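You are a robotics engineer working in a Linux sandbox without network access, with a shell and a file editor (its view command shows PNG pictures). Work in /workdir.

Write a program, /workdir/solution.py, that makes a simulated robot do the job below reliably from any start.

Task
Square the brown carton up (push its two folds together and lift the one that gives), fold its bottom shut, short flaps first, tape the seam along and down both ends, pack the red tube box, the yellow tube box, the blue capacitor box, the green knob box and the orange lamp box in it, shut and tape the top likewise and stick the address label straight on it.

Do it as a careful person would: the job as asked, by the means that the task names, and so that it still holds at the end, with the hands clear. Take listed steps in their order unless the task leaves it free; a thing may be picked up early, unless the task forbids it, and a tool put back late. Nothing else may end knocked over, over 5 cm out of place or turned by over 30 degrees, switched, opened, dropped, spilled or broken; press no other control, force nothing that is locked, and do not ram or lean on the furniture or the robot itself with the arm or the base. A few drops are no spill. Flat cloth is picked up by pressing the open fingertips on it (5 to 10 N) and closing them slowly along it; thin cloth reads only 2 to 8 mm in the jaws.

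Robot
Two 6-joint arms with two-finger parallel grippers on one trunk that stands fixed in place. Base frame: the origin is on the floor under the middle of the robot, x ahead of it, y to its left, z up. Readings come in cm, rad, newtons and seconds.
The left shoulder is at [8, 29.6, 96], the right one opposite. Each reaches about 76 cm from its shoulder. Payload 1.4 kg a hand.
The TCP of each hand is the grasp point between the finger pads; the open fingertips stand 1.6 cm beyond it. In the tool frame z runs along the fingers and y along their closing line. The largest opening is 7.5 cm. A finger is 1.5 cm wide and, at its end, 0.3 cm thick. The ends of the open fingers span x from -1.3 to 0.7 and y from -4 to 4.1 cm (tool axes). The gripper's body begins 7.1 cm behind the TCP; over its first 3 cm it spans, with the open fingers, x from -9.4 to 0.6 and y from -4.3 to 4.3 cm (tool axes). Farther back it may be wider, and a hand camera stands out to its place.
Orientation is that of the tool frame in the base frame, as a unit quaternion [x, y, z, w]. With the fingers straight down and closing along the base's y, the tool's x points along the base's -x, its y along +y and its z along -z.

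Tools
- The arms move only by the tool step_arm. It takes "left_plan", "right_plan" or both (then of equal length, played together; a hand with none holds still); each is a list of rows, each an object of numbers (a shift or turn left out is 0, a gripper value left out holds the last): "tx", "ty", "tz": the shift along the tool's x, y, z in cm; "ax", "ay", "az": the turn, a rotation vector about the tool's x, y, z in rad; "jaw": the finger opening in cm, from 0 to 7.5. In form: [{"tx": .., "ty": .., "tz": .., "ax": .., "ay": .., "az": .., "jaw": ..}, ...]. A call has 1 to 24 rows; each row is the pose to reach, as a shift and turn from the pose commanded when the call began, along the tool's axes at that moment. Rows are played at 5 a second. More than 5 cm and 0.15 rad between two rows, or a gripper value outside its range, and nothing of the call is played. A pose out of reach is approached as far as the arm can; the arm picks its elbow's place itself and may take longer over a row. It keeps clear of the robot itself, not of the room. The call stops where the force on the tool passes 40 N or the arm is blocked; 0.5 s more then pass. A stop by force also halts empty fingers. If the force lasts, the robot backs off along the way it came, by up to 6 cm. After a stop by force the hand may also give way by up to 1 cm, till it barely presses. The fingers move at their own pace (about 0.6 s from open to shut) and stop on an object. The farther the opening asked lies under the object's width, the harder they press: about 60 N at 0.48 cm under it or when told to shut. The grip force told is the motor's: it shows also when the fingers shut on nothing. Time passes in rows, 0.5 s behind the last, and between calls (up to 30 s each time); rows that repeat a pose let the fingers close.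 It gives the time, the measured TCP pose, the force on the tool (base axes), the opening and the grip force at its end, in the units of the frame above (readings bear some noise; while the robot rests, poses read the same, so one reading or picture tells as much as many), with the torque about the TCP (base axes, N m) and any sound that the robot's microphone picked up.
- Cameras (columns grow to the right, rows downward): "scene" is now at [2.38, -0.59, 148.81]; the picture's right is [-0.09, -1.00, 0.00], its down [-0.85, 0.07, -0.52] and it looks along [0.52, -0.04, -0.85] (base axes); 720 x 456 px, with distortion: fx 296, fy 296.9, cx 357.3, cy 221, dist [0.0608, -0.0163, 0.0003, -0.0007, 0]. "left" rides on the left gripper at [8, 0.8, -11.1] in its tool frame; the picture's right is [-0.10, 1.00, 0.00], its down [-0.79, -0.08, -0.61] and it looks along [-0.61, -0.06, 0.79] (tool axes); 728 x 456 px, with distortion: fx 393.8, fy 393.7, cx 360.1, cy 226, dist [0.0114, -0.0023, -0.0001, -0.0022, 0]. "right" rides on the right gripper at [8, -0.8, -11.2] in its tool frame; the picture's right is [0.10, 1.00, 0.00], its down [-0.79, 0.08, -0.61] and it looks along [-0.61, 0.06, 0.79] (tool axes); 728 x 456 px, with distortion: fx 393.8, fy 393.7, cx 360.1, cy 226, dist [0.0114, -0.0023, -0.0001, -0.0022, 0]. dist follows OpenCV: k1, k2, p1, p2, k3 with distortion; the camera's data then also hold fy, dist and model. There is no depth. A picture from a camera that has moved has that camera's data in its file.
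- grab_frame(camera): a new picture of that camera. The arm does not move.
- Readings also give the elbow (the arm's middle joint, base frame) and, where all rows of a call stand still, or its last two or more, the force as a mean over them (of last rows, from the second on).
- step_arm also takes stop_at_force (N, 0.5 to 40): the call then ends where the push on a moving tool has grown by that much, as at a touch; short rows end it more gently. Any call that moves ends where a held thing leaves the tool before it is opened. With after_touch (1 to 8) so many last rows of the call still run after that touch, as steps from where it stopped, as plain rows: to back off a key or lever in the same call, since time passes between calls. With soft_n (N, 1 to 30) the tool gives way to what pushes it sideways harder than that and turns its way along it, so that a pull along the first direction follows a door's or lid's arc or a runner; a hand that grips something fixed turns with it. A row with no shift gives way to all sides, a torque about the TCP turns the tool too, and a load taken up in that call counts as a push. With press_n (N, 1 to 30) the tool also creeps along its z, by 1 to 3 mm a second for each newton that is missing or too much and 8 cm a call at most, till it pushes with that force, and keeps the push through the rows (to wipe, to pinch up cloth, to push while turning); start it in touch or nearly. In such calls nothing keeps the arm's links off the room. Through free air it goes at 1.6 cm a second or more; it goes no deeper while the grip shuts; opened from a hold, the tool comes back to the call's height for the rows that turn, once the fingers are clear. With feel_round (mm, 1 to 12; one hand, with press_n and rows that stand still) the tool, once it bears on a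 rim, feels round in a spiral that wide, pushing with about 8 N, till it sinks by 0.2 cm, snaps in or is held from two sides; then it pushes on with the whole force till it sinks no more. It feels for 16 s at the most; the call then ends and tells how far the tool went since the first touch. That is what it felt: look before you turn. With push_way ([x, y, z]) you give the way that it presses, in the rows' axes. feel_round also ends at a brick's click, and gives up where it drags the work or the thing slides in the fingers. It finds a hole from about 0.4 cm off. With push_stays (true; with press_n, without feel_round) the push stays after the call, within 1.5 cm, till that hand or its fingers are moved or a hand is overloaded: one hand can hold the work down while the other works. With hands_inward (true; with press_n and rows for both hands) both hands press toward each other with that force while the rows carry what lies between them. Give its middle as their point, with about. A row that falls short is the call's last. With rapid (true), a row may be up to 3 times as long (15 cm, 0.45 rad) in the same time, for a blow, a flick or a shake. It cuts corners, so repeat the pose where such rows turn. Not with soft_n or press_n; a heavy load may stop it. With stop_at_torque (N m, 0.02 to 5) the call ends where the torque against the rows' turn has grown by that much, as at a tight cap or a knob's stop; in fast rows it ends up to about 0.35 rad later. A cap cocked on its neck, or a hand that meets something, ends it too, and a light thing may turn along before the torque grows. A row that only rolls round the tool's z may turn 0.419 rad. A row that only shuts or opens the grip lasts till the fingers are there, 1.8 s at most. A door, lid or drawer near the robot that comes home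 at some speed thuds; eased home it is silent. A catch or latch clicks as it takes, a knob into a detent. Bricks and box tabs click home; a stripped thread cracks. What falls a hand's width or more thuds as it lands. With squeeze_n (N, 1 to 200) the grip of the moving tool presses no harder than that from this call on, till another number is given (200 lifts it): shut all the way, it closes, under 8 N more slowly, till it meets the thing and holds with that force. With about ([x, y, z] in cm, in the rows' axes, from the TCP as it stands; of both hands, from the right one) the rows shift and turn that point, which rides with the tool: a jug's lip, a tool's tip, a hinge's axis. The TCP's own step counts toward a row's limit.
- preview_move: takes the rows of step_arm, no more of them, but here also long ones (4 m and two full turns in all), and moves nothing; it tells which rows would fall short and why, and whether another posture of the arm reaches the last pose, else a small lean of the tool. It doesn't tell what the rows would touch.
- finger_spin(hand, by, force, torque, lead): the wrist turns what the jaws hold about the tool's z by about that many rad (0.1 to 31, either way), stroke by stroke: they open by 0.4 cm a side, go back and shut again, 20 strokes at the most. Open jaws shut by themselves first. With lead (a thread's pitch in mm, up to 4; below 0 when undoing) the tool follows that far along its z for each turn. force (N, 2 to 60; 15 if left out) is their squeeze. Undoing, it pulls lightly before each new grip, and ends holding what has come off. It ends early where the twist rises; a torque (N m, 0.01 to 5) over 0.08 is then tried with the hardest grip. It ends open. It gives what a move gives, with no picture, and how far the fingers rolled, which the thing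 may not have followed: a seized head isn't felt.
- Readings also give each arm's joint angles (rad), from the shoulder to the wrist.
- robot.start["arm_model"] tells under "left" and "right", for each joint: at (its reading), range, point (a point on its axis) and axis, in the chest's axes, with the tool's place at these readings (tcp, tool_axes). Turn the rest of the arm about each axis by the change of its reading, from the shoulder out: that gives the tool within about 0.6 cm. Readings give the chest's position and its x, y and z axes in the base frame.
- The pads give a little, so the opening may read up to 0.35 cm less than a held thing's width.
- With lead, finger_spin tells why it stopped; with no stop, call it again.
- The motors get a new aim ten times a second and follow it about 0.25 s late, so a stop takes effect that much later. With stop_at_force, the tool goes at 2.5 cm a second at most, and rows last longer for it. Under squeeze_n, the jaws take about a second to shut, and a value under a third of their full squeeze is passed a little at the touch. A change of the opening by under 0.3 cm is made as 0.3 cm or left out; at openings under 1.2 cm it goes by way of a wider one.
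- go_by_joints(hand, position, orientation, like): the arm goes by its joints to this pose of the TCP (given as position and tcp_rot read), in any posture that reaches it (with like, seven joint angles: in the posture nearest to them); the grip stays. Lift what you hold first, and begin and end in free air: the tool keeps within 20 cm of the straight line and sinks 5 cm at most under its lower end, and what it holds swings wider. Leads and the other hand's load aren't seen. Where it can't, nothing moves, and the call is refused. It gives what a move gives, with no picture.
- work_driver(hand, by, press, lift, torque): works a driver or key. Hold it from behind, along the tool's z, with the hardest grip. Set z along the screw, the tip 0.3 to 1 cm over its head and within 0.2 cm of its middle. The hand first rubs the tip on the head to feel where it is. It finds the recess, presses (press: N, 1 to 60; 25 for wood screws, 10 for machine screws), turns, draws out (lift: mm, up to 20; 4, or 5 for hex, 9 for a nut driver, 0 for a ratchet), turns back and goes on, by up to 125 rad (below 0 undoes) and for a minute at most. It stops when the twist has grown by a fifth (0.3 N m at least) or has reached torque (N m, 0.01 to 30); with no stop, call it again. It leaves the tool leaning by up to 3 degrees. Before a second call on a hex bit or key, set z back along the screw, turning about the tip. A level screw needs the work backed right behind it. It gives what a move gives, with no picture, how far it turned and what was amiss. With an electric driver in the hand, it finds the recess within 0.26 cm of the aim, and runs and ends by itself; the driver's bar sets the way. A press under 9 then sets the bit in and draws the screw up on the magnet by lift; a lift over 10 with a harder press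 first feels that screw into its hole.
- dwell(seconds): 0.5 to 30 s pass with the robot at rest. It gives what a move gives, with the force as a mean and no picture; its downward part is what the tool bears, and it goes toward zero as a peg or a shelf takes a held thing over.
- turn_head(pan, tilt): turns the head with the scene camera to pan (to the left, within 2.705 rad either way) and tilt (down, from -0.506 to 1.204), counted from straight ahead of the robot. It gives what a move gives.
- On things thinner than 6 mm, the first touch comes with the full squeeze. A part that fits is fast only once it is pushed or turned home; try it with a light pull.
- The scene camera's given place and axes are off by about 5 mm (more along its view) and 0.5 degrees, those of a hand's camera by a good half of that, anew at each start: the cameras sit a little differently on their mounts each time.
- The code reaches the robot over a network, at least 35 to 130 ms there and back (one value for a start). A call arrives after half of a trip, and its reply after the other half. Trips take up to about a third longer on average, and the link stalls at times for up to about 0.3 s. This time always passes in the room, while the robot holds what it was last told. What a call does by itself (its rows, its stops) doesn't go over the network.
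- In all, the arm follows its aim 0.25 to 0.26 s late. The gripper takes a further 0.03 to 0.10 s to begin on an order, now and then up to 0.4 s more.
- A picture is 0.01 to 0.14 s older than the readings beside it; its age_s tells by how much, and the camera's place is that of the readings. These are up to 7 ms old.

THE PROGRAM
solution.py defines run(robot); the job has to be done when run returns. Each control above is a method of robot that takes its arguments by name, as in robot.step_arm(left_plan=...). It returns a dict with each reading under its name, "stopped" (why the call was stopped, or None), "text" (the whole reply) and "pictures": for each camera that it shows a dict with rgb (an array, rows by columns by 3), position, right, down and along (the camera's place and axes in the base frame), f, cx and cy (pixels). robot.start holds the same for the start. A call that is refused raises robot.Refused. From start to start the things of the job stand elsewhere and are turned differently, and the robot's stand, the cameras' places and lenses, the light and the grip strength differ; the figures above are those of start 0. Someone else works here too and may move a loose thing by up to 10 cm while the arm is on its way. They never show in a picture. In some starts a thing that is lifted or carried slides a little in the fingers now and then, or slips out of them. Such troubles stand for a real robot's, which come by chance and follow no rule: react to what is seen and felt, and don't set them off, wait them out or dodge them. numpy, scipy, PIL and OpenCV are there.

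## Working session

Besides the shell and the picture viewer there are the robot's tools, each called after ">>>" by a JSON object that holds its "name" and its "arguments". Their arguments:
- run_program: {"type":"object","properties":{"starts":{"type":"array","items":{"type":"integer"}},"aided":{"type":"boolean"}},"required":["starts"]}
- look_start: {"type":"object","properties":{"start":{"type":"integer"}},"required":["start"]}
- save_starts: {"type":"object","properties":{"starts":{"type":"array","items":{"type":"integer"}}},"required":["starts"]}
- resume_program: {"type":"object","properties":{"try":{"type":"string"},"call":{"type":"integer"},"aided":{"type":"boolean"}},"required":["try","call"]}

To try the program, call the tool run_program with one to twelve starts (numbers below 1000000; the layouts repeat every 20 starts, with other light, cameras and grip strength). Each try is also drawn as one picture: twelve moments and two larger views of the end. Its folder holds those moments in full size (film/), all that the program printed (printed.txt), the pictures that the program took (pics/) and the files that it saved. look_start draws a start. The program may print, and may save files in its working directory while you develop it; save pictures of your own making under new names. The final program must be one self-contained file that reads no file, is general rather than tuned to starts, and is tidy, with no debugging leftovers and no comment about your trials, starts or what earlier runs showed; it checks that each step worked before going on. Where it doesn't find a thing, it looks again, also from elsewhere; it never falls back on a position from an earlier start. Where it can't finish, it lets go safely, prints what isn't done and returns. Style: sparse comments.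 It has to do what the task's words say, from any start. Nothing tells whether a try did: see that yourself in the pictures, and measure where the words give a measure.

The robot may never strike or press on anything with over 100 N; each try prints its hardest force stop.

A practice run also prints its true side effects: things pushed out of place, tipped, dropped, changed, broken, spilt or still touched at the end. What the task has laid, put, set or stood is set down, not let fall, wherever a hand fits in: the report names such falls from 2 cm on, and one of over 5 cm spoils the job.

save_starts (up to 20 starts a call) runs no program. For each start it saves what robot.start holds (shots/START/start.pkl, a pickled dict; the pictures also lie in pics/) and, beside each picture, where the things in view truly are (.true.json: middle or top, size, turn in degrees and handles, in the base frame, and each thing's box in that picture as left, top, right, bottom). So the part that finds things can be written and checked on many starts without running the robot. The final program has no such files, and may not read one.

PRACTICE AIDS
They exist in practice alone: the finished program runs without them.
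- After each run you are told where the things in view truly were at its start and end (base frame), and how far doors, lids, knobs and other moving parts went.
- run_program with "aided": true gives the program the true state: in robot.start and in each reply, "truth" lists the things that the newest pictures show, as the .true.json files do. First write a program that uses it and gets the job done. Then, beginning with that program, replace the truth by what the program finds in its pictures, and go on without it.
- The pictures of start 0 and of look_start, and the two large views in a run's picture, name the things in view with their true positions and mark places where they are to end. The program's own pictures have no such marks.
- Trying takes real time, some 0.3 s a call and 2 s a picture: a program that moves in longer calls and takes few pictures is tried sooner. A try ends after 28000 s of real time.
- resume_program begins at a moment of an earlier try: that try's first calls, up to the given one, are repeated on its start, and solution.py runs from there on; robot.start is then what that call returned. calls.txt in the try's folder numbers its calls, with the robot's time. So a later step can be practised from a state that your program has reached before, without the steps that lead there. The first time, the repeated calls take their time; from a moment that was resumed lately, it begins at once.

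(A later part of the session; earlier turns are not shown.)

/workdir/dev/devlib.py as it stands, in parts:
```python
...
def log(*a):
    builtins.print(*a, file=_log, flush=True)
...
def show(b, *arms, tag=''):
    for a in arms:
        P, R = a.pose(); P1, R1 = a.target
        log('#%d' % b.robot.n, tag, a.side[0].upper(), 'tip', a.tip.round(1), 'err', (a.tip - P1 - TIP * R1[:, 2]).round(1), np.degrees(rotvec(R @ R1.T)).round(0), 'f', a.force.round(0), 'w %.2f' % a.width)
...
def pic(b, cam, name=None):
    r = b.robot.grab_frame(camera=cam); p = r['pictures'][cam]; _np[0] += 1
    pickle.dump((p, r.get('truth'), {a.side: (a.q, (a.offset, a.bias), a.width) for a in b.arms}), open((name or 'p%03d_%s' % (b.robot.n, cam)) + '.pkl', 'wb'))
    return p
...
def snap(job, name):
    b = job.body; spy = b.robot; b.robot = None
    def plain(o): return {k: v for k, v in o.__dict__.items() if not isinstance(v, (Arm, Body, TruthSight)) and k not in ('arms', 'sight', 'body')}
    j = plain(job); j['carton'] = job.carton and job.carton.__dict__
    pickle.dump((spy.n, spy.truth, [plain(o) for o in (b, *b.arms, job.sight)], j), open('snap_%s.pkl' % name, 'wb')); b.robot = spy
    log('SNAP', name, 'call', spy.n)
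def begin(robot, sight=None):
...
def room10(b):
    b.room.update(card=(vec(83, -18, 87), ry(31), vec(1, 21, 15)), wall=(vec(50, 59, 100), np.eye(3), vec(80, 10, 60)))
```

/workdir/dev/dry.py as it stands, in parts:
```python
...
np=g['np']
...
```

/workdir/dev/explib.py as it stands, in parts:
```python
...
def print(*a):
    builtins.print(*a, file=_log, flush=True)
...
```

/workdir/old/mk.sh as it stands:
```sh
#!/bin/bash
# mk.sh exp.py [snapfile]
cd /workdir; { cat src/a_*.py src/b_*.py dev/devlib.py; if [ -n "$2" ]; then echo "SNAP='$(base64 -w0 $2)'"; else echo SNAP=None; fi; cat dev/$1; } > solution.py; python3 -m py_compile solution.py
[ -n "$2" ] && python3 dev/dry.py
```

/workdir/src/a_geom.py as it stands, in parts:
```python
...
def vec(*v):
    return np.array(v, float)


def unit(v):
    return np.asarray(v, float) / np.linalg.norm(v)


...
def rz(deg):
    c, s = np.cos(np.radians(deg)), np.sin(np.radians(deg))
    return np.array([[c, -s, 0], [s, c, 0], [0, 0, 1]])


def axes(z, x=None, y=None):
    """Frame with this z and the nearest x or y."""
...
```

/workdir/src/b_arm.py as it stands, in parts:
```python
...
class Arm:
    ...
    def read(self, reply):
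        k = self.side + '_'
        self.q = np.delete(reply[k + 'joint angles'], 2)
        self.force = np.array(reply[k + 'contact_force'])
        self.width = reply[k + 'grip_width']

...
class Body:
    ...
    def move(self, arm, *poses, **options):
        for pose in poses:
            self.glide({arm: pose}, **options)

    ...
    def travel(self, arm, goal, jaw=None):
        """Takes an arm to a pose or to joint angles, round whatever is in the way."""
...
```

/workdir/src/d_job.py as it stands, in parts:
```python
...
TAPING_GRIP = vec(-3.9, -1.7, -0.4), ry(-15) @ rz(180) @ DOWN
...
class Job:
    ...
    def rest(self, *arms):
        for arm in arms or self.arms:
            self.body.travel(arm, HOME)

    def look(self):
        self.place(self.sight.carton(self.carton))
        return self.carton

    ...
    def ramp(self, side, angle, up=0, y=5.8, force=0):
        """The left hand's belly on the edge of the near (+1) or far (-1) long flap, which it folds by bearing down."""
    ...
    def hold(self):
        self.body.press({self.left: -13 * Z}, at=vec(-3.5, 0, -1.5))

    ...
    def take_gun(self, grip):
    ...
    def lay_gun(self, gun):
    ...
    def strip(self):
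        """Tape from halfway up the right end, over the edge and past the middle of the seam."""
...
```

```bash
cd /workdir; cat src/d_job.py; cat dev/devlib.py; cat dev/mk.sh dev/dry.py dev/lg.sh; cat dev/e36.py
```

```text
# ---------------------------------------------------------------- the job

LONG, SHORT, FLAP = 12.2, 8.6, 8.5
MIDDLE = {'lying': 82.7, 'inverted': 87.6, 'upright': 79.4}
ROLLER, GUN_WEIGHT = vec(14.15, -5.05, 0), vec(3, 0, 0)
GUN_BALLS = np.array([[4, 1, 0, 5.6], [10.5, -3.8, 0, 2.8], [14, -4.4, 0, 3]] + [[x, -1.7, 0, 1.8] for x in (-14, -11, -8)])
TAPING_GRIP = vec(-3.9, -1.7, -0.4), ry(-15) @ rz(180) @ DOWN
TURNING_GRIP = vec(-5.5, -1.7, -0.3), ry(-20) @ DOWN


class Carton:
    """Its frame has x across and y along the seam, and stands at the height of the upper hinges."""

    def __init__(self, stance, x, y, yaw):
        self.stance, self.x, self.y, self.yaw = stance, x, y, yaw

    @property
    def middle(self):
        return vec(self.x, self.y, MIDDLE[self.stance])

    @property
    def frame(self):
        return self.middle + 5.05 * Z, rz(self.yaw)

    def at(self, point, R):
        return compose(self.frame, tip(point, R))

    def push(self, point, R, force):
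        return self.at(point, R), rz(self.yaw) @ force

    def toward(self, other, share):
        x, y, yaw = vec(self.x, self.y, self.yaw) * (1 - share) + vec(other.x, other.y, other.yaw) * share
        return Carton(self.stance, x, y, yaw)


class Job:
    def __init__(self, body, sight):
        self.body, self.sight = body, sight
        self.left, self.right = self.arms = body.arms
        self.carton = None
        self.flaps_up = False
        self.bench = vec(42, 0)

    def best(self, arm, ways, without=()):
        """Index of the list of poses that is best within reach and clear of the room."""
        clearance = self.body.gauge(arm, without)

        def score(way):
            solved = [arm.solve(*pose) for pose in way]
            reach = np.degrees(min(room for _, room in solved)) / 8
            return reach - 100 if reach < 0.3 else min(reach, *(clearance(q) for q, _ in solved)) + 0.05 * reach
        return int(np.argmax([score(way) for way in ways]))

    def rest(self, *arms):
        for arm in arms or self.arms:
            self.body.travel(arm, HOME)

    def look(self):
        self.place(self.sight.carton(self.carton))
        return self.carton

    def place(self, carton):
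        """Notes where the carton is, also as an obstacle."""
        self.carton, W = carton, rz(carton.yaw)
        if carton.stance == 'lying':
            self.body.room['carton'] = carton.middle, W, vec(13.6, LONG + 1, SHORT)
        else:
            top = carton.frame[0][2] + (FLAP if self.flaps_up else 0.2)
            self.body.room['carton'] = vec(carton.x, carton.y, TABLE), W, vec(SHORT, LONG, top - TABLE)

    # ---- moving the carton

    def slide(self, goal):
        """Takes the carton between both open hands and slides it."""
        body, start = self.body, self.carton
        depth = -3.5 if start.stance == 'inverted' else -2.5
        grips = {}
        for arm in self.arms:
            options = [ry(pitch) @ rx(arm.sign * lean) @ rz(roll) @ DOWN
                       for roll in (-90, 90) for lean in (45, 35) for pitch in (0, -8)]
            point = vec(0, -arm.sign * (LONG + 3), depth)
            grips[arm] = options[self.best(arm, [[c.at(point, R) for c in (start, goal)] for R in options], ['carton'])]

        def hands(carton, gap, force=0, up=0):
            return {arm: carton.push(vec(0, -arm.sign * (LONG + 0.2 + gap), depth + up), R, arm.sign * force * Y)
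                    for arm, R in grips.items()}
        for arm, (pose, _) in hands(start, 4, up=4).items():
            body.travel(arm, pose, jaw=6)
        n = 3 + int(np.linalg.norm(goal.middle - start.middle) + abs(goal.yaw - start.yaw) / 3)
        body.track([hands(start, g, up=max(0, 2 * g - 4)) for g in steps(4, 0, 8)] + [hands(start, 0, f) for f in steps(0, 8, 4)]
                   + [hands(start.toward(goal, s), 0, 8) for s in steps(0, 1, n)]
                   + [hands(goal, 0, f) for f in steps(8, 0, 4)] + [hands(goal, g, up=g) for g in steps(0, 4, 5)])
        self.place(goal)

    def spin(self, by, aim):
        """One clockwise stroke with a fingertip at each of two opposite corners."""
        body, start = self.body, self.carton
        normal = wrap(start.yaw + 67, 90) - 67
        wall, half = (SHORT, LONG) if abs(wrap(normal - start.yaw, 180)) < 45 else (LONG, SHORT)
        by = min(by, normal + 117)
        drift = vec(*aim, 0) - vec(start.x, start.y, 0)
        drift *= min(1, by / 25 / max(np.linalg.norm(drift), 0.1))
        goal = Carton(start.stance, start.x + drift[0], start.y + drift[1], start.yaw - by)

        def pose(arm, R, share, gap=0, up=0):
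            frame = start.toward(goal, share).frame[0], rz(normal - by * share)
            return compose(frame, tip(vec(arm.sign * (wall + 0.7 + gap), -arm.sign * (half - 3.2), up - 2.5), R))
        options = {self.right: [rz(a) @ ry(-b) @ rz(c) @ DOWN for a, b, c in ((105, 45, 0), (105, 40, -30), (90, 30, -30))],
                   self.left: [rz(a) @ ry(-b) @ rz(c) @ DOWN for a, b, c in ((45, 45, 0), (60, 40, 0), (30, 50, -30), (45, 40, 30))]}
        grips = {arm: Rs[self.best(arm, [[pose(arm, R, s, 1) for s in (0, 0.25, 0.5, 0.75, 1)] for R in Rs], ['carton'])]
                 for arm, Rs in options.items()}

        def hands(*args):
            return {arm: (pose(arm, R, *args), None) for arm, R in grips.items()}
        for arm, (P, _) in hands(0, 2.5, 5).items():
            body.travel(arm, P, jaw=0)
        body.track([hands(0, 2.5, z) for z in steps(5, 0, 4)] + [hands(0, g) for g in steps(2.5, 0, 4)]
                   + [hands(s) for s in steps(0, 1, 2 + int(by / 3.5))]
                   + [hands(1, g) for g in steps(0, 2, 3)] + [hands(1, 2, z) for z in steps(0, 5, 4)])
        self.place(goal)

    def turn_round(self, yaw):
        """Half a turn on the table, ending near this yaw."""
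        left = 180 + wrap(self.carton.yaw - yaw, 180)
        for _ in range(7):
            before = self.carton.yaw
            self.spin(left, self.bench)
            left -= wrap(before - self.look().yaw + 0 - 45, 180) + 45
            if left < 7:
                self.carton.yaw = wrap(self.carton.yaw, 180)
                return
        raise Failed('the carton does not turn')

    def tumble(self, goal, pitch, grip):
        """Lifts the carton between both hands at grip (ahead of, above its middle) and rolls it by pitch."""
        body, start = self.body, self.carton
        first = -30 - pitch / 2
        ends = (start.middle + rz(start.yaw) @ vec(grip[0], 0, grip[1]),
                goal.middle + rz(goal.yaw) @ ry(pitch) @ vec(grip[0], 0, grip[1]))
        high = max(ends[0][2], ends[1][2]) + (4.5 if 'inverted' in (start.stance, goal.stance) else 4)

        def hands(share, gap=0, force=0, z=None, up=0, weight=0):
            W, point = rz(start.yaw + (goal.yaw - start.yaw) * share), ends[0] + (ends[1] - ends[0]) * share
            point[2] = (point[2] if z is None else z) + up
            return {arm: (tip(point - arm.sign * (LONG + 0.2 + gap) * W[:, 1],
                              W @ ry(first + pitch * share) @ rx(arm.sign * 78) @ rz(-arm.sign * 90) @ DOWN),
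                          arm.sign * force * W[:, 1] + weight * Z) for arm in self.arms}
        for arm, (pose, _) in hands(0, 3.5, up=4).items():
            body.travel(arm, pose, jaw=4.5)
        body.track([hands(0, g, up=max(0, 2 * g - 3)) for g in steps(3.5, 0, 10)] + [hands(0, 0, f) for f in steps(0, 10, 6)])
        body.track([hands(np.clip((s - 0.12) / 0.76, 0, 1), 0, 10, weight=1.3,
                          z=np.interp(s, [0, 0.28, 0.72, 1], [ends[0][2], high, high, ends[1][2] + 1])) for s in steps(0, 1, 38)]
                   + [hands(1, 0, 10, up=u, weight=1.3 * u) for u in steps(1, -0.3, 5)])
        body.track([hands(1, 0, f, up=-0.3) for f in steps(10, 0, 5)] + [hands(1, g, up=max(0, 2 * g - 3)) for g in steps(0, 3.5, 7)])
        self.place(goal)

    # ---- flaps

    def bend_short_flaps(self, angle):
        body, c = self.body, self.carton

        def hands(a, out=0, radius=6.5):
            s, k = np.sin(np.radians(a)), np.cos(np.radians(a))
            return {arm: (c.at(vec(0, -arm.sign * (LONG - 0.1 - radius * s + (0.4 + out) * k), radius * k + (0.4 + out) * s - 0.35),
                               ry(-5) @ rx(arm.sign * np.interp(a, [0, 90], [60, 35])) @ rz(arm.sign * 90) @ DOWN), None)
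                    for arm in self.arms}
        for arm, (pose, _) in hands(0, 4).items():
            body.travel(arm, pose, jaw=0)
        body.track([hands(a) for a in steps(-25, angle, 25) + [angle] * 3 + steps(angle, 70, 8)] + [hands(70, out) for out in steps(0, 7, 4)])

    def ramp(self, side, angle, up=0, y=5.8, force=0):
        """The left hand's belly on the edge of the near (+1) or far (-1) long flap, which it folds by bearing down."""
        arm = self.left
        R = (arm.hand(85, np.interp(angle, [10, 50, 90], [42, 58, 72]), -90) if side > 0
             else arm.hand(90, 70, np.interp(angle, [20, 60], [62, 72])))
        edge = R @ vec(-7.8, -2.1 * np.sign(R[2, 1]), -7.1)
        a = np.radians(angle)
        slope = min(np.arctan2(edge[2], side * edge[0]), np.pi / 2 - a)
        point = vec(side * (FLAP * np.sin(a) - SHORT - 3.2 * np.cos(slope)), y, FLAP * np.cos(a) + 0.2 + up - 3.2 * np.sin(slope))
        way = vec(side * np.sin(slope) * np.interp(angle, [20, 50], [1, 0.3]), 0, -np.cos(slope))
        return self.carton.push(point, R, force * 4.4 / np.sin(slope + max(a, 0.175)) * way)

    def fold(self, side, first, last):
        self.body.track([{self.left: self.ramp(side, a, force=min(1, 0.3 + a / 14))}
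                         for a in np.linspace(first, last, int((last - first) / 4) + 1)])

    def shut(self):
        """Folds the long flaps over the short ones and leaves the left hand on the seam."""
        body, c, left, right = self.body, self.carton, self.left, self.right
        R = ry(-5) @ rx(42) @ rz(-90) @ DOWN
        body.travel(left, self.ramp(-1, 0, 4, y=16)[0], jaw=0)
        body.travel(right, c.at(vec(-2.5, -6, 10), R), jaw=0)
        body.move(right, c.at(vec(-3, 6.5, 7), R))
        body.track([{right: c.push(vec(-3, 6.5, z), R, -np.interp(z, [-0.8, 3], [3.5, 0]) * Z)} for z in steps(7, -0.8, 10)])
        body.move(left, self.ramp(-1, 0, 3)[0], self.ramp(-1, 0, 0.3)[0], speed=1.2)
        self.fold(-1, 0, 52)
        body.move(right, c.at(vec(-3.5, 6.5, 2.5), R), c.at(vec(-3.5, -15, 4), ry(-8) @ R))
        self.fold(-1, 52, 90)
        R = right.hand(70, 50)
        body.move(right, c.at(vec(3, -6, 4), R))
        body.track([{right: c.push(vec(3, -6, z), R, -np.interp(z, [0.4, 2], [10, 0]) * Z)} for z in steps(4, 0.4, 7)])
        body.move(left, self.ramp(-1, 90, 3)[0], self.ramp(-1, 90, 5, y=16)[0])
        body.travel(left, self.ramp(1, 0, 3, y=16)[0])
        body.move(left, self.ramp(1, 0, 3)[0], self.ramp(1, 0, 0.3)[0], speed=1.2)
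        self.fold(1, 0, 90)
        self.hold()
        body.shift(right, vec(0, -5, 6), speed=1.2)
        self.flaps_up = False
        self.place(c)

    def hold(self):
        self.body.press({self.left: -13 * Z}, at=vec(-3.5, 0, -1.5))

    def let_go(self):
        self.body.press({self.left: 0 * Z}, 3, at=vec(-3.5, 0, -1.5))
        self.body.shift(self.left, rz(self.carton.yaw) @ vec(0, 3, 4))

    # ---- tape

    def take_gun(self, grip):
        body, arm = self.body, self.right
        gun = self.sight.thing('gun')
        body.travel(arm, raised(compose(gun, grip), 9), jaw=5.5)
        gun = self.sight.thing('gun', arm)
        pose = compose(gun, grip)
        body.move(arm, raised(pose, 4), speed=1.2)
        body.settle(arm)
        body.move(arm, pose, speed=1)
        body.jaws({arm: 0})
        self.hold_gun(grip)
        body.shift(arm, 8 * Z, speed=1.2)
        self.hold_gun(self.sight.gun_grip(grip))
        return gun

    def hold_gun(self, grip):
        P, R = inverse(grip)
        self.grip = grip
        self.right.weight = 4 * Z, P + R @ GUN_WEIGHT
        self.right.held = np.c_[P + GUN_BALLS[:, :3] @ R.T, GUN_BALLS[:, 3]]

    def lay_gun(self, gun):
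        body, arm = self.body, self.right
        body.travel(arm, raised(compose(gun, self.grip), 8))
        self.hold_gun(self.sight.gun_grip(self.grip))
        pose = compose(gun, self.grip)
        body.move(arm, raised(pose, 1.5), speed=1.2)
        body.settle(arm)
        body.move(arm, pose, speed=0.5)
        arm.weight, arm.held = None, arm.held[:0]
        body.move(arm, pose)
        body.jaws({arm: 5.5})
        body.shift(arm, 8 * Z)

    def gun_at(self, y, z, tilt, ahead=0, up=0):
        """The right hand's pose and force with the roller at (y, z) in the seam's plane."""
        R = rx(-tilt) @ np.column_stack([-Z, -Y, -X])
        gun = compose(self.carton.frame, (vec(0, y, z + 0.2) - R @ ROLLER, R))
        return compose(gun, self.grip), rz(self.carton.yaw) @ vec(0, ahead, up)

    def roll(self, start, *legs):
        points = [start]
        for point, rows in legs:
            points += steps(points[-1], point, rows)
        self.body.heard = ''
        self.body.track([{self.right: self.gun_at(*p)} for p in points[1:]], at=compose(inverse(self.grip), (ROLLER, DOWN))[0])
        return 'rip' in self.body.heard

    def strip(self):
        """Tape from halfway up the right end, over the edge and past the middle of the seam."""
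        body, wall = self.body, -LONG - 1.2
        body.travel(self.right, self.gun_at(wall - 5, -4, 0)[0])
        self.hold_gun(self.sight.gun_grip(self.grip))
        body.move(self.right, self.gun_at(wall - 1.5, -5.5, 5)[0], speed=1)
        body.settle(self.right)
        on_end = self.roll((wall - 1.5, -5.5, 5, 0, 0), ((wall, -5.5, 5, 0, 0), 4), ((wall, -5.5, 5, 7.5, 0), 6),
                           ((wall, -5, 5, 7, 1), 2), ((wall, -1.2, 5, 6.5, 1), 7))
        self.roll((wall, -1.2, 5, 6.5, 1), ((wall, -0.8, 5, 1, 0), 4), ((wall, 1.7, 5, 0, 0), 5), ((wall + 2.2, 1.7, 10, 0, 0), 4))
        on_top = self.roll((wall + 2.2, 1.7, 10, 0, 0), ((wall + 2.4, 1.2, 12, 0.5, -8.5), 5), ((wall + 4, 1.2, 15, 1.3, -8.5), 3),
                           ((1, 1.2, 15, 1.3, -8.5), 14))
        self.let_go()
        self.body.travel(self.left, HOME)
        self.roll((1, 1.2, 15, 1.3, -8.5), ((4, 1.2, 15, 1.3, -8.5), 5), ((4, 1.2, 15, 0, 0), 4), ((4, 4, 10, 0, 0), 3), ((-10, 12, 0, 0, 0), 8))
        return on_end and on_top


# ---- dev helpers
import pickle, builtins, base64, traceback
np.set_printoptions(precision=2, suppress=True, linewidth=170)
_log = open('log.txt', 'w')
def log(*a):
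    builtins.print(*a, file=_log, flush=True)
class Spy:
    def __init__(s, robot, n=0):
        s.r, s.n, s.start, s.Refused = robot, n, robot.start, robot.Refused
        s.truth = {}; s.seen = {}; s.last = robot.start; s.eat(robot.start)
    def eat(s, r):
        t = r.get('truth')
        if t:
            t = t['things'] if isinstance(t, dict) else t
            s.seen = {x['name']: x for x in t}; s.truth.update(s.seen)
    def __getattr__(s, k):
        if k.startswith('__'): raise AttributeError(k)
        def f(**kw):
            r = getattr(s.r, k)(**kw); s.n += 1; s.eat(r); s.last = r
            if r.get('stopped'): log('#%d STOP' % s.n, k, r['stopped'])
            h = [l for l in r.get('text', '').split('\n') if 'heard' in l]
            if h: log('#%d' % s.n, *h)
            return r
        return f
def show(b, *arms, tag=''):
    for a in arms:
        P, R = a.pose(); P1, R1 = a.target
        log('#%d' % b.robot.n, tag, a.side[0].upper(), 'tip', a.tip.round(1), 'err', (a.tip - P1 - TIP * R1[:, 2]).round(1), np.degrees(rotvec(R @ R1.T)).round(0), 'f', a.force.round(0), 'w %.2f' % a.width)
_np = [0]
def pic(b, cam, name=None):
    r = b.robot.grab_frame(camera=cam); p = r['pictures'][cam]; _np[0] += 1
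    pickle.dump((p, r.get('truth'), {a.side: (a.q, (a.offset, a.bias), a.width) for a in b.arms}), open((name or 'p%03d_%s' % (b.robot.n, cam)) + '.pkl', 'wb'))
    return p
def angles(b, tag=''):
    t = b.robot.seen; c = t.get('brown carton')
    log('  ', tag, 'CARTON', c and (c['centre'], c['yaw'], c['tilt']), ' '.join('%s=%.0f' % (''.join(w[0] for w in n.split()[2:]), x['now']) for n, x in sorted(t.items()) if 'now' in x))
def cstate(b, tag='', name=None, cam='scene'):
    pic(b, cam, name); angles(b, tag)
OFF10 = {'left': np.radians([0.3, 0, -0.4, -2.4, 2.0, -0.7]), 'right': np.radians([0.25, 0, -0.2, 2.0, 0.7, 5.8])}
BIAS10 = {'left': vec(-1.3, -0.42, -0.1), 'right': vec(0.7, -0.32, -0.25)}
NAMES = {'gun': 'red tape gun', 'label': 'address label', 'red': 'red tube box', 'yellow': 'yellow tube box', 'blue': 'blue capacitor box', 'green': 'green knob box', 'orange': 'orange lamp box'}
class TruthSight:
    def __init__(s, body): s.body = body
    def carton(s, g):
        b = s.body; pic(b, 'scene'); t = b.robot.seen; c = t.get('brown carton'); i = t.get('brown carton inside')
        angles(b)
        if not c or not i: log('carton not seen', bool(c), bool(i)); return g
        yaw = g.yaw + wrap(c['yaw'] + 90 - g.yaw, 180); p = np.array(i['top'])
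        if g.stance == 'lying': p = vec(*c['centre'][:2], 0)
        log('   look', g.stance, p.round(1), yaw, 'expected', np.round([g.x, g.y, g.yaw], 1))
        return Carton(g.stance, p[0], p[1], yaw)
    def thing(s, name, arm=None):
        b = s.body; pic(b, arm.side if arm else 'scene'); t = b.robot.truth[NAMES[name]]
        log('   ', name, t['centre'], t['yaw'], t['tilt'], NAMES[name] in b.robot.seen)
        return np.array(t['centre']), rz(t['yaw'] + (0 if name == 'gun' else 90))
    def gun_grip(s, grip):
        b = s.body; pic(b, 'right'); g = b.robot.seen['red tape gun']; P, Q = b.right.pose()
        c, h = Q.T @ (g['centre'] - P), Q.T @ (np.array(g['handles'][0]) - P)
        x = unit((c - h) * [1, 0, 1]); y = grip[1].T[:, 1]; new = inverse((c, np.column_stack([x, y, np.cross(x, y)])))
        log('    grip', new[0], np.degrees(np.arctan2(x[2], abs(x[0]))).round(1), 'w', b.right.width); return new
def snap(job, name):
    b = job.body; spy = b.robot; b.robot = None
    def plain(o): return {k: v for k, v in o.__dict__.items() if not isinstance(v, (Arm, Body, TruthSight)) and k not in ('arms', 'sight', 'body')}
    j = plain(job); j['carton'] = job.carton and job.carton.__dict__
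    pickle.dump((spy.n, spy.truth, [plain(o) for o in (b, *b.arms, job.sight)], j), open('snap_%s.pkl' % name, 'wb')); b.robot = spy
    log('SNAP', name, 'call', spy.n)
def begin(robot, sight=None):
    b = Body.__new__(Body); b.robot = Spy(robot)
    if robot.start: Body.__init__(b, b.robot)
    else: b.left, b.right = b.arms = Arm('left'), Arm('right')
    job = Job(b, (sight or TruthSight)(b))
    if SNAP:
        d = pickle.loads(base64.b64decode(SNAP)); spy = b.robot; spy.n = d[0]
        if len(d) == 3:
            for a in b.arms: a.__dict__.update(d[1][a.side])
            spy.truth = {**d[2]['truth'], **spy.truth}; job.extra = d[2]
        else:
            spy.truth = {**d[1], **spy.truth}
            for o, st in zip((b, *b.arms, job.sight), d[2]): o.__dict__.update(st)
            b.robot = spy; job.__dict__.update(d[3]); c = d[3]['carton']
            job.carton = c and Carton(c['stance'], c['x'], c['y'], c['yaw'])
            if c: job.carton.__dict__.update(c)
    return job, b, b.left, b.right
def room10(b):
    b.room.update(card=(vec(83, -18, 87), ry(31), vec(1, 21, 15)), wall=(vec(50, 59, 100), np.eye(3), vec(80, 10, 60)))
#!/bin/bash
# mk.sh exp.py [snapfile]
cd /workdir; { cat src/[a-d]_*.py dev/devlib.py; if [ -n "$2" ]; then echo "SNAP='$(base64 -w0 $2)'"; else echo SNAP=None; fi; cat dev/$1; } > solution.py; python3 -m py_compile solution.py
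[ -n "$2" ] && python3 dev/dry.py
import os,sys,traceback,pickle,time
os.chdir('/workdir/tmp')
g={'__name__':'x'}; exec(compile(open('/workdir/solution.py').read(),'/workdir/solution.py','exec'),g)
np=g['np']
class Mock:
    Refused=RuntimeError; start=pickle.load(open('/workdir/shots/10/start.pkl','rb'))
    def __getattr__(s,k): return lambda **kw:{'pictures':{kw.get('camera'):None},'stopped':None}
worst={}; near={}; rows=[0]
def where():
    st=[x for x in traceback.extract_stack() if x.filename.endswith('solution.py') and x.name not in ('drive','track','glide','move','shift','travel','joints','<listcomp>','<dictcomp>','press','jaws','fold','roll')]
    return '%s:%d %s'%(st[-1].name,st[-1].lineno,st[-1].line[:50])
def drive(s,aims,jaws=None,**o):
    n=max(map(len,aims.values())); rows[0]+=n
    for a,w in (jaws or {}).items(): a.width=max(w,2.2 if len(a.held) else 0)
    for a,qs in aims.items():
        room=s.room; f=where()
        for name in [k for k in room if k!='carton']+['arm']:
            s.room={name:room[name]} if name!='arm' else {'far':(np.ones(3)*999,np.eye(3),np.ones(3))}
            o=s.left if a is s.right else s.right; 
            if name!='arm': o.balls=lambda q:(np.full((1,3),999.),np.ones(1))
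            c=s.gauge(a); o.__dict__.pop('balls',None)
            if name=='arm' and len(aims)>1: d=c(a.goal)
            else: d=min(c(q) for q in ([a.goal] if a.load is not None and np.any(a.load[0]) and name!='table' else qs[::2]+[a.goal]))
            if d<(1.5 if name!='table' else -3 if len(a.held) else 0.3) and d<near.get((f,a.side,name),9): near[f,a.side,name]=d
        s.room=room
    for a in aims: a.q=a.goal.copy(); a.aim=aims[a][-1]
g['Body'].drive=drive; g['Body'].settle=lambda *a,**k:None
def joints(s,P,R):
    q,room=s.solve(P,R)
    if room<0.12:
        k=(s.side,where()); j=np.argmin(np.minimum(q-g['LIMITS'][:,0],g['LIMITS'][:,1]-q))+1
        if k not in worst or room<worst[k][0]: worst[k]=(room,j,P.round())
    return q
g['Arm'].joints=joints
for k in ('pic','cstate','angles','snap','show'): g[k]=lambda *a,**k:None
T=g['TruthSight']; T.carton=lambda s,c:c; T.gun_grip=lambda s,grip:grip
def thing(s,name,arm=None):
    t=s.body.robot.truth.get(g['NAMES'][name]); 
    if name=='gun': return getattr(s,'gun',(np.array([50,-43,76.9]),g['rz'](65)))
    return np.array(t['centre']),g['rz'](t['yaw']+90)
T.thing=thing
t0=time.time()
try: g['run'](Mock())
except Exception: print(''.join(traceback.format_exc().splitlines(True)[-8:]))
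for k,v in worst.items(): print('IK',*k,'%.0f q%d'%(np.degrees(v[0]),v[1]),v[2])
for k,v in near.items(): print('NEAR %.1f'%v,*k[::-1])
print('rows',rows[0],'%.0f s'%(time.time()-t0))
#!/bin/bash
cd /workdir; cat $(ls -d runs/* | tail -1)/log.txt | sed -e 's/ [br]w=[^ ]*//g' -e "s/'box': \[[^]]*\]//" -e "s/'size': \[[^]]*\], //" -e "s/'name': //" -e "s/'foot_top_z': \[[^]]*\], //" | cut -c1-200
def run(robot):
    job, b, L, R = begin(robot); room10(b)
    job.place(Carton('inverted', 41, -3, 19)); job.hold_gun(job.extra['g']); R.load = None
    b.shift(R, vec(0, 0, 4)); b.move(R, job.gun_at(-8, 12, 0)[0])
    job.lay_gun((vec(50, -43, 76.9), rz(65))); job.rest(); job.look(); snap(job, 'parked')
    job.turn_round(0); job.rest(); job.look(); snap(job, 'turned')
```

```bash
cd /workdir; cat > dev/e37.py <<'EOF'
def aim_cam(arm, eye, at, up=None):
    z = unit(at - eye)
    C = axes(z, y=-Z if up is None else up)
    M = np.array([[-0.10 * -arm.sign, 1.0, 0], [-0.79, 0.08 * arm.sign, -0.61], [-0.61, 0.06 * arm.sign, 0.79]]).T
    M = axes(M[:, 2], x=M[:, 0])
    R = C @ M.T
    return eye - R @ vec(8, -0.8 * arm.sign, -11.2), R
def run(robot):
    job, b, L, R = begin(robot); room10(b)
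    c = job.carton
    b.travel(L, job.ramp(1, 90, 6, y=12)[0], jaw=0); pic(b, 'left')
    b.move(L, job.ramp(1, 90, 2)[0], job.ramp(1, 90, 0)[0], speed=1.2); job.hold(); show(b, L)
    job.take_gun(TAPING_GRIP); snap(job, 'gun2')
    log(job.strip()); show(b, R); pic(b, 'scene'); pic(b, 'right')
    job.lay_gun((vec(50, -43, 76.9), rz(65))); job.rest(); job.look(); snap(job, 'taped')
EOF
bash dev/mk.sh e37.py runs/049_start10/snap_turned.pkl
```

```text
NEAR -0.3 table right take_gun:591 body.jaws({arm: 0})
NEAR -0.3 table right lay_gun:612 body.move(arm, pose)
NEAR -0.3 table right lay_gun:613 body.jaws({arm: 5.5})
rows 353 0 s
```

>>> {"name": "resume_program", "arguments": {"try": "049_start10", "call": 232, "aided": true}}

```text
start 10: the program ran to its end; ended at 540 s after 48 calls; force stops 0; side effects: none; picture: runs/050_start10/film.png
truly, at the start (base frame, cm): brown carton middle [49.0, -0.7, 74.2], turned -90.0 degrees; red tube box middle [36.5, 17.1, 76.0], turned -71.0 degrees; brown carton inside top [44.5, -0.7, 82.8], turned -90.0 degrees; yellow tube box middle [49.8, 18.7, 76.0], turned -156.0 degrees; blue capacitor box middle [56.7, 34.2, 75.5], turned 75.0 degrees; green knob box middle [59.4, 24.4, 75.6], turned -100.0 degrees; orange lamp box middle [38.5, -36.7, 75.5], turned -170.0 degrees; address label middle [68.5, 20.8, 81.5], turned -90.0 degrees; brown carton back bottom flap middle [39.6, -17.7, 75.2], turned to 0.0 degrees (shut 90.0, open 0.0); brown carton front bottom flap middle [39.6, -0.7, 74.2], turned to 0.0 degrees (shut 90.0, open 0.0); brown carton left bottom flap middle [40.0, 2.8, 74.9], turned to 0.0 degrees (shut 90.0, open 0.0); brown carton back wall middle [49.0, -17.7, 75.2],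 turned to 178.0 degrees (shut 90.0, open 0.0); brown carton left wall middle [49.0, 2.8, 74.9], turned to 2.0 degrees (shut 90.0, open 0.0); brown carton back top flap middle [58.4, -17.7, 75.2], turned to 0.0 degrees (shut 90.0, open 0.0); brown carton left top flap middle [58.0, 2.8, 74.9], turned to 0.0 degrees (shut 90.0, open 0.0); brown carton front top flap middle [58.4, -0.7, 74.2], turned to 0.0 degrees (shut 90.0, open 0.0)
truly, at the end (base frame, cm): brown carton middle [50.7, 0.7, 87.6], turned 95.0 degrees; red tube box middle [36.6, 27.8, 76.0], turned -92.0 degrees; brown carton inside top [42.1, -0.1, 92.1], turned 95.0 degrees; yellow tube box middle [56.9, 22.3, 76.0], turned -165.0 degrees; blue capacitor box middle [56.7, 34.2, 75.5], turned 75.0 degrees; green knob box middle [62.1, 24.1, 75.6], turned -75.0 degrees; orange lamp box middle [38.5, -36.7, 75.5], turned -170.0 degrees; address label middle [68.5, 20.8, 81.5], turned -90.0 degrees; red tape gun middle [49.9, -43.1, 76.9], turned 66.0 degrees; brown carton right wall middle [40.9, 12.3, 87.6], turned to 88.0 degrees (shut 90.0, open 0.0); brown carton left wall middle [43.2, -12.0, 87.6], turned to 88.0 degrees (shut 90.0, open 0.0); brown carton left bottom flap middle [42.9, -7.7, 92.3], turned to 90.0 degrees (shut 90.0, open 0.0); brown carton right bottom flap middle [41.2, 8.0, 92.3], turned to 90.0 degrees (shut 90.0, open 0.0); brown carton left top flap middle [43.2, -12.0, 78.7], turned to 0.0 degrees (shut 90.0, open 0.0); brown carton right top flap middle [41.0, 12.3, 78.7], turned to -0.0 degrees (shut 90.0, open 0.0); brown carton back bottom flap middle [37.7, 0.0, 92.7], turned to 90.3 degrees (shut 90.0, open 0.0)
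truly, parts that move: brown carton back bottom flap turns from 90 (shut) to 0 (open) degrees: 0 at the start, 0 to 90.3 on the way, 90.3 at the end; brown carton front bottom flap turns from 90 (shut) to 0 (open) degrees: 0 at the start, 0 to 90.3 on the way, 90.2 at the end; brown carton left bottom flap turns from 90 (shut) to 0 (open) degrees: 0 at the start, 0 to 90 on the way, 90 at the end; brown carton back wall turns from 90 (shut) to 0 (open) degrees: 178 at the start, 92 to 178 on the way, 92 at the end; brown carton left wall turns from 90 (shut) to 0 (open) degrees: 2 at the start, 2 to 88 on the way, 88 at the end; brown carton back top flap turns from 90 (shut) to 0 (open) degrees: 0 at the start, 0 to 1 on the way, 1 at the end; brown carton left top flap turns from 90 (shut) to 0 (open) degrees: 0 at the start, 0 to 0 on the way, 0 at the end; brown carton front top flap turns from 90 (shut) to 0 (open) degrees: 0 at the start, 0 to 3.2 on the way, 0.9 at the end
```

```bash
cd /workdir; bash dev/lg.sh; ls $(ls -d runs/* | tail -1) $(ls -d runs/* | tail -1)/pics; cat dev/crop.py dev/mont.py
```

```text
#238  L tip [38.6  5.5 92.5] err [ 0.2  0.1 -0.4] [0. 2. 2.] f [ 1.  2. 16.] w 0.00
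    gun [50.2, -43.1, 76.9] 64.0 0 True
    gun [50.2, -43.1, 76.9] 64.0 0 True
    grip [-3.83 -1.79 -0.02] 16.0 w 2.18
SNAP gun2 call 250
    grip [-3.9  -1.74 -0.51] 16.0 w 2.18
#258 heard: rip, rip
#260 heard: rip, rip, rip, rip
#265 heard: rip, snap
True
#265  R tip [ 45.4 -13.4 123.2] err [ 0.  -0.3  0.7] [ 0. -1. -0.] f [-0.  1. -9.] w 2.18
    grip [-3.85 -1.76 -0.21] 16.5 w 2.18
    CARTON ([50.7, 0.7, 87.6], 95.0, 90) bbf=90 lbf=90 lw=88 rbf=90 rtf=-0
   look inverted [42.1 -0.1 92.1] 5.0 expected [42.2 -0.1  5. ]
SNAP taped call 280
runs/050_start10:
calls.txt
film
film.png
log.txt
p235_left.pkl
p239_scene.pkl
p243_right.pkl
p250_right.pkl
p254_right.pkl
p266_scene.pkl
p267_right.pkl
p270_right.pkl
p280_scene.pkl
pics
printed.txt
snap_gun2.pkl
snap_taped.pkl
solution.py

runs/050_start10/pics:
289_scene.json
289_scene.png
292_left.json
292_left.png
296_scene.json
296_scene.png
300_right.json
300_right.png
307_right.json
307_right.png
312_right.json
312_right.png
325_scene.json
325_scene.png
326_right.json
326_right.png
329_right.json
329_right.png
339_scene.json
339_scene.png
import sys, cv2, numpy as np, pickle
def load(f):
    return pickle.load(open(f,'rb'))[0]['rgb'][:,:,::-1] if f.endswith('.pkl') else cv2.imread(f)
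cols=int(sys.argv[1]); sc=float(sys.argv[2]); x0,y0,x1,y1=map(int,sys.argv[3].split(',')); ims=[]
for f in sys.argv[4:]:
    im=load(f)[y0:y1,x0:x1]
    if sc<0: im=im[::-1,::-1]
    im=cv2.resize(im,None,fx=abs(sc),fy=abs(sc),interpolation=cv2.INTER_CUBIC if abs(sc)>1 else cv2.INTER_AREA)
    im=(255*(im/255.)**0.75).astype(np.uint8)
    cv2.putText(im,f.split('/')[-1][:-4],(5,18),0,0.6,(0,255,255),2); ims.append(im)
while len(ims)%cols: ims.append(np.zeros_like(ims[0]))
cv2.imwrite('/workdir/tmp/m.png',np.vstack([np.hstack(ims[i:i+cols]) for i in range(0,len(ims),cols)]))
import sys, cv2, numpy as np, pickle
def load(f):
    if f.endswith('.pkl'):
        return pickle.load(open(f,'rb'))[0]['rgb'][:,:,::-1]
    return cv2.imread(f)
out, cols, sc = sys.argv[1], int(sys.argv[2]), float(sys.argv[3])
ims=[]
for f in sys.argv[4:]:
    im=load(f); im=cv2.resize(im,(int(728*sc),int(456*sc)),interpolation=cv2.INTER_AREA if sc<1 else cv2.INTER_CUBIC)
    cv2.putText(im,f.split('/')[-1][:-4],(5,18),0,0.6,(0,255,255),2)
    ims.append(im)
while len(ims)%cols: ims.append(np.zeros_like(ims[0]))
cv2.imwrite(out,np.vstack([np.hstack(ims[i:i+cols]) for i in range(0,len(ims),cols)]))
```

```bash
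cd /workdir; D=runs/050_start10; python3 dev/mont.py tmp/m.png 2 1 $D/p235_left.pkl $D/p267_right.pkl $D/p280_scene.pkl $D/p254_right.pkl
```

```text
(no output)
```

View /workdir/tmp/m.png

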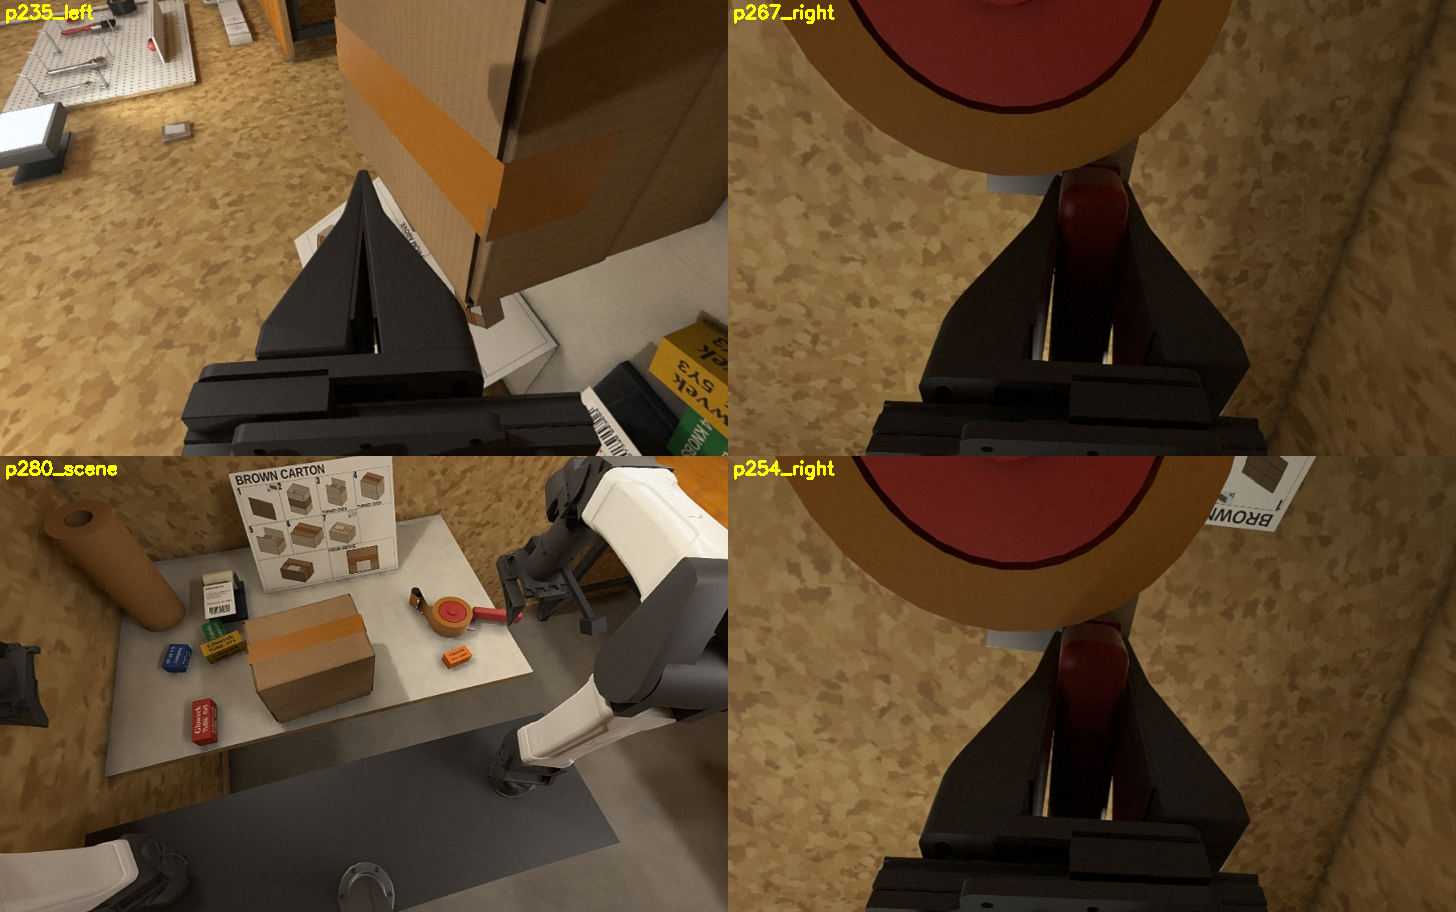

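```bash
cd /workdir; ls runs/*/pics | head -5; ls tmp | head -80; python3 dev/crop.py 1 5 220,0,410,145 runs/050_start10/p280_scene.pkl; cp tmp/m.png tmp/m1.png; python3 - <<'EOF'
import pickle,glob
for f in sorted(glob.glob('/workdir/runs/*/p*_[lr]*.pkl'))[:0]: print(f)
import json
print(open('/workdir/shots/10/pics/'+sorted(__import__('os').listdir('/workdir/shots/10/pics'))[-1]).read()[:5000])
EOF
```

```text
runs/002_start12/pics:
000_left.json
000_left.png
000_right.json
000_right.png
a.png
b.png
f10left.png
f10right.png
f30left.png
f30right.png
f50left.png
f50right.png
log.txt
m.png
m0.png
m1.png
m12.png
m18.png
m6.png
o1.py
r1.py
r2.py
s1.py
s10.py
s11.py
s12.py
s13.py
s2.py
s3.py
s4.py
s5.py
s6.py
s7.py
s8.py
s9.py
t1.py
t2.py
t3.py
t4.py
t5.py
t6.py
v1.py
v2.py
{"time_s": 0.0, "things": [{"name": "brown carton", "centre": [49.0, -0.7, 74.2], "size": [24.0, 10.1, 0.4], "yaw": -90.0, "tilt": 0, "foot_top_z": [74.0, 74.3]}, {"name": "red tube box", "centre": [36.5, 17.1, 76.0], "size": [4.0, 10.0, 4.0], "yaw": -71.0, "tilt": 0, "foot_top_z": [74.0, 78.0], "box": [230, 232, 267, 278]}, {"name": "brown carton inside", "top": [44.5, -0.7, 82.8], "size": [22.8, 15.8], "yaw": -90.0}, {"name": "yellow tube box", "centre": [49.8, 18.7, 76.0], "size": [4.0, 10.0, 4.0], "yaw": -156.0, "tilt": 0, "foot_top_z": [74.0, 78.0], "box": [214, 192, 260, 230]}, {"name": "blue capacitor box", "centre": [56.7, 34.2, 75.5], "size": [4.5, 7.0, 3.0], "yaw": 75.0, "tilt": 0, "foot_top_z": [74.0, 77.0]}, {"name": "green knob box", "centre": [59.4, 24.4, 75.6], "size": [5.0, 7.0, 3.2], "yaw": -100.0, "tilt": 0, "foot_top_z": [74.0, 77.2], "box": [218, 180, 225, 200]}, {"name": "orange lamp box", "centre": [38.5, -36.7, 75.5], "size": [3.5, 6.5, 3.0], "yaw": -170.0, "tilt": 0, "foot_top_z":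 [74.0, 77.0], "box": [436, 189, 467, 214]}, {"name": "address label", "centre": [68.5, 20.8, 81.5], "size": [7.6, 11.4, 0.0], "yaw": -90.0, "tilt": 0, "foot_top_z": [81.4, 81.6], "box": [201, 126, 233, 156]}, {"name": "brown carton back bottom flap", "centre": [39.6, -17.7, 75.2], "handles": [[36.1, -21.6, 75.2]], "moves": "turns", "axis": [0.0, -1.0, 0.0], "pivot": [43.9, -17.7, 75.2], "now": 0.0, "shut_open": [90.0, 0.0], "box": [336, 191, 430, 239]}, {"name": "brown carton front bottom flap", "centre": [39.6, -0.7, 74.2], "handles": [[36.1, 3.2, 74.2]], "moves": "turns", "axis": [0.0, 1.0, 0.0], "pivot": [43.9, -0.7, 74.2], "now": 0.0, "shut_open": [90.0, 0.0], "box": [276, 212, 367, 256]}, {"name": "brown carton left bottom flap", "centre": [40.0, 2.8, 74.9], "handles": [[36.5, 0.1, 75.0]], "moves": "turns", "axis": [0.0, -1.0, 0.03], "pivot": [44.3, 2.8, 74.9], "now": 0.0, "shut_open": [90.0, 0.0], "box": [271, 209, 340, 254]}, {"name": "brown carton back wall", "centre": [49.0, -17.7, 75.2], "moves": "turns", "axis": [-1.0, 0.0, 0.0], "pivot": [49.0, -29.7, 75.0], "now": 178.0, "shut_open": [90.0, 0.0], "box": [326, 162, 420, 210]}, {"name": "brown carton left wall", "centre": [49.0, 2.8, 74.9], "moves": "turns", "axis": [-1.0, 0.0, 0.0], "pivot": [49.0, -5.7, 75.0], "now": 2.0, "shut_open": [90.0, 0.0], "box": [266, 180, 334, 225]}, {"name": "brown carton back top flap", "centre": [58.4, -17.7, 75.2], "handles": [[61.9, -17.7, 75.2]], "moves": "turns", "axis": [0.0, 1.0, 0.0], "pivot": [54.1, -17.7, 75.2], "now": 0.0, "shut_open": [90.0, 0.0], "box": [321, 141, 407, 179]}, {"name": "brown carton left top flap", "centre": [58.0, 2.8, 74.9], "handles": [[61.5, 2.8, 74.9]], "moves": "turns", "axis": [0.0, 1.0, -0.03], "pivot": [53.7, 2.8, 74.9], "now": 0.0, "shut_open":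 [90.0, 0.0], "box": [263, 158, 326, 195]}, {"name": "brown carton front top flap", "centre": [58.4, -0.7, 74.2], "handles": [[61.9, -0.7, 74.2]], "moves": "turns", "axis": [0.0, -1.0, 0.0], "pivot": [54.1, -0.7, 74.2], "now": 0.0, "shut_open": [90.0, 0.0], "box": [269, 158, 327, 181]}]}
```

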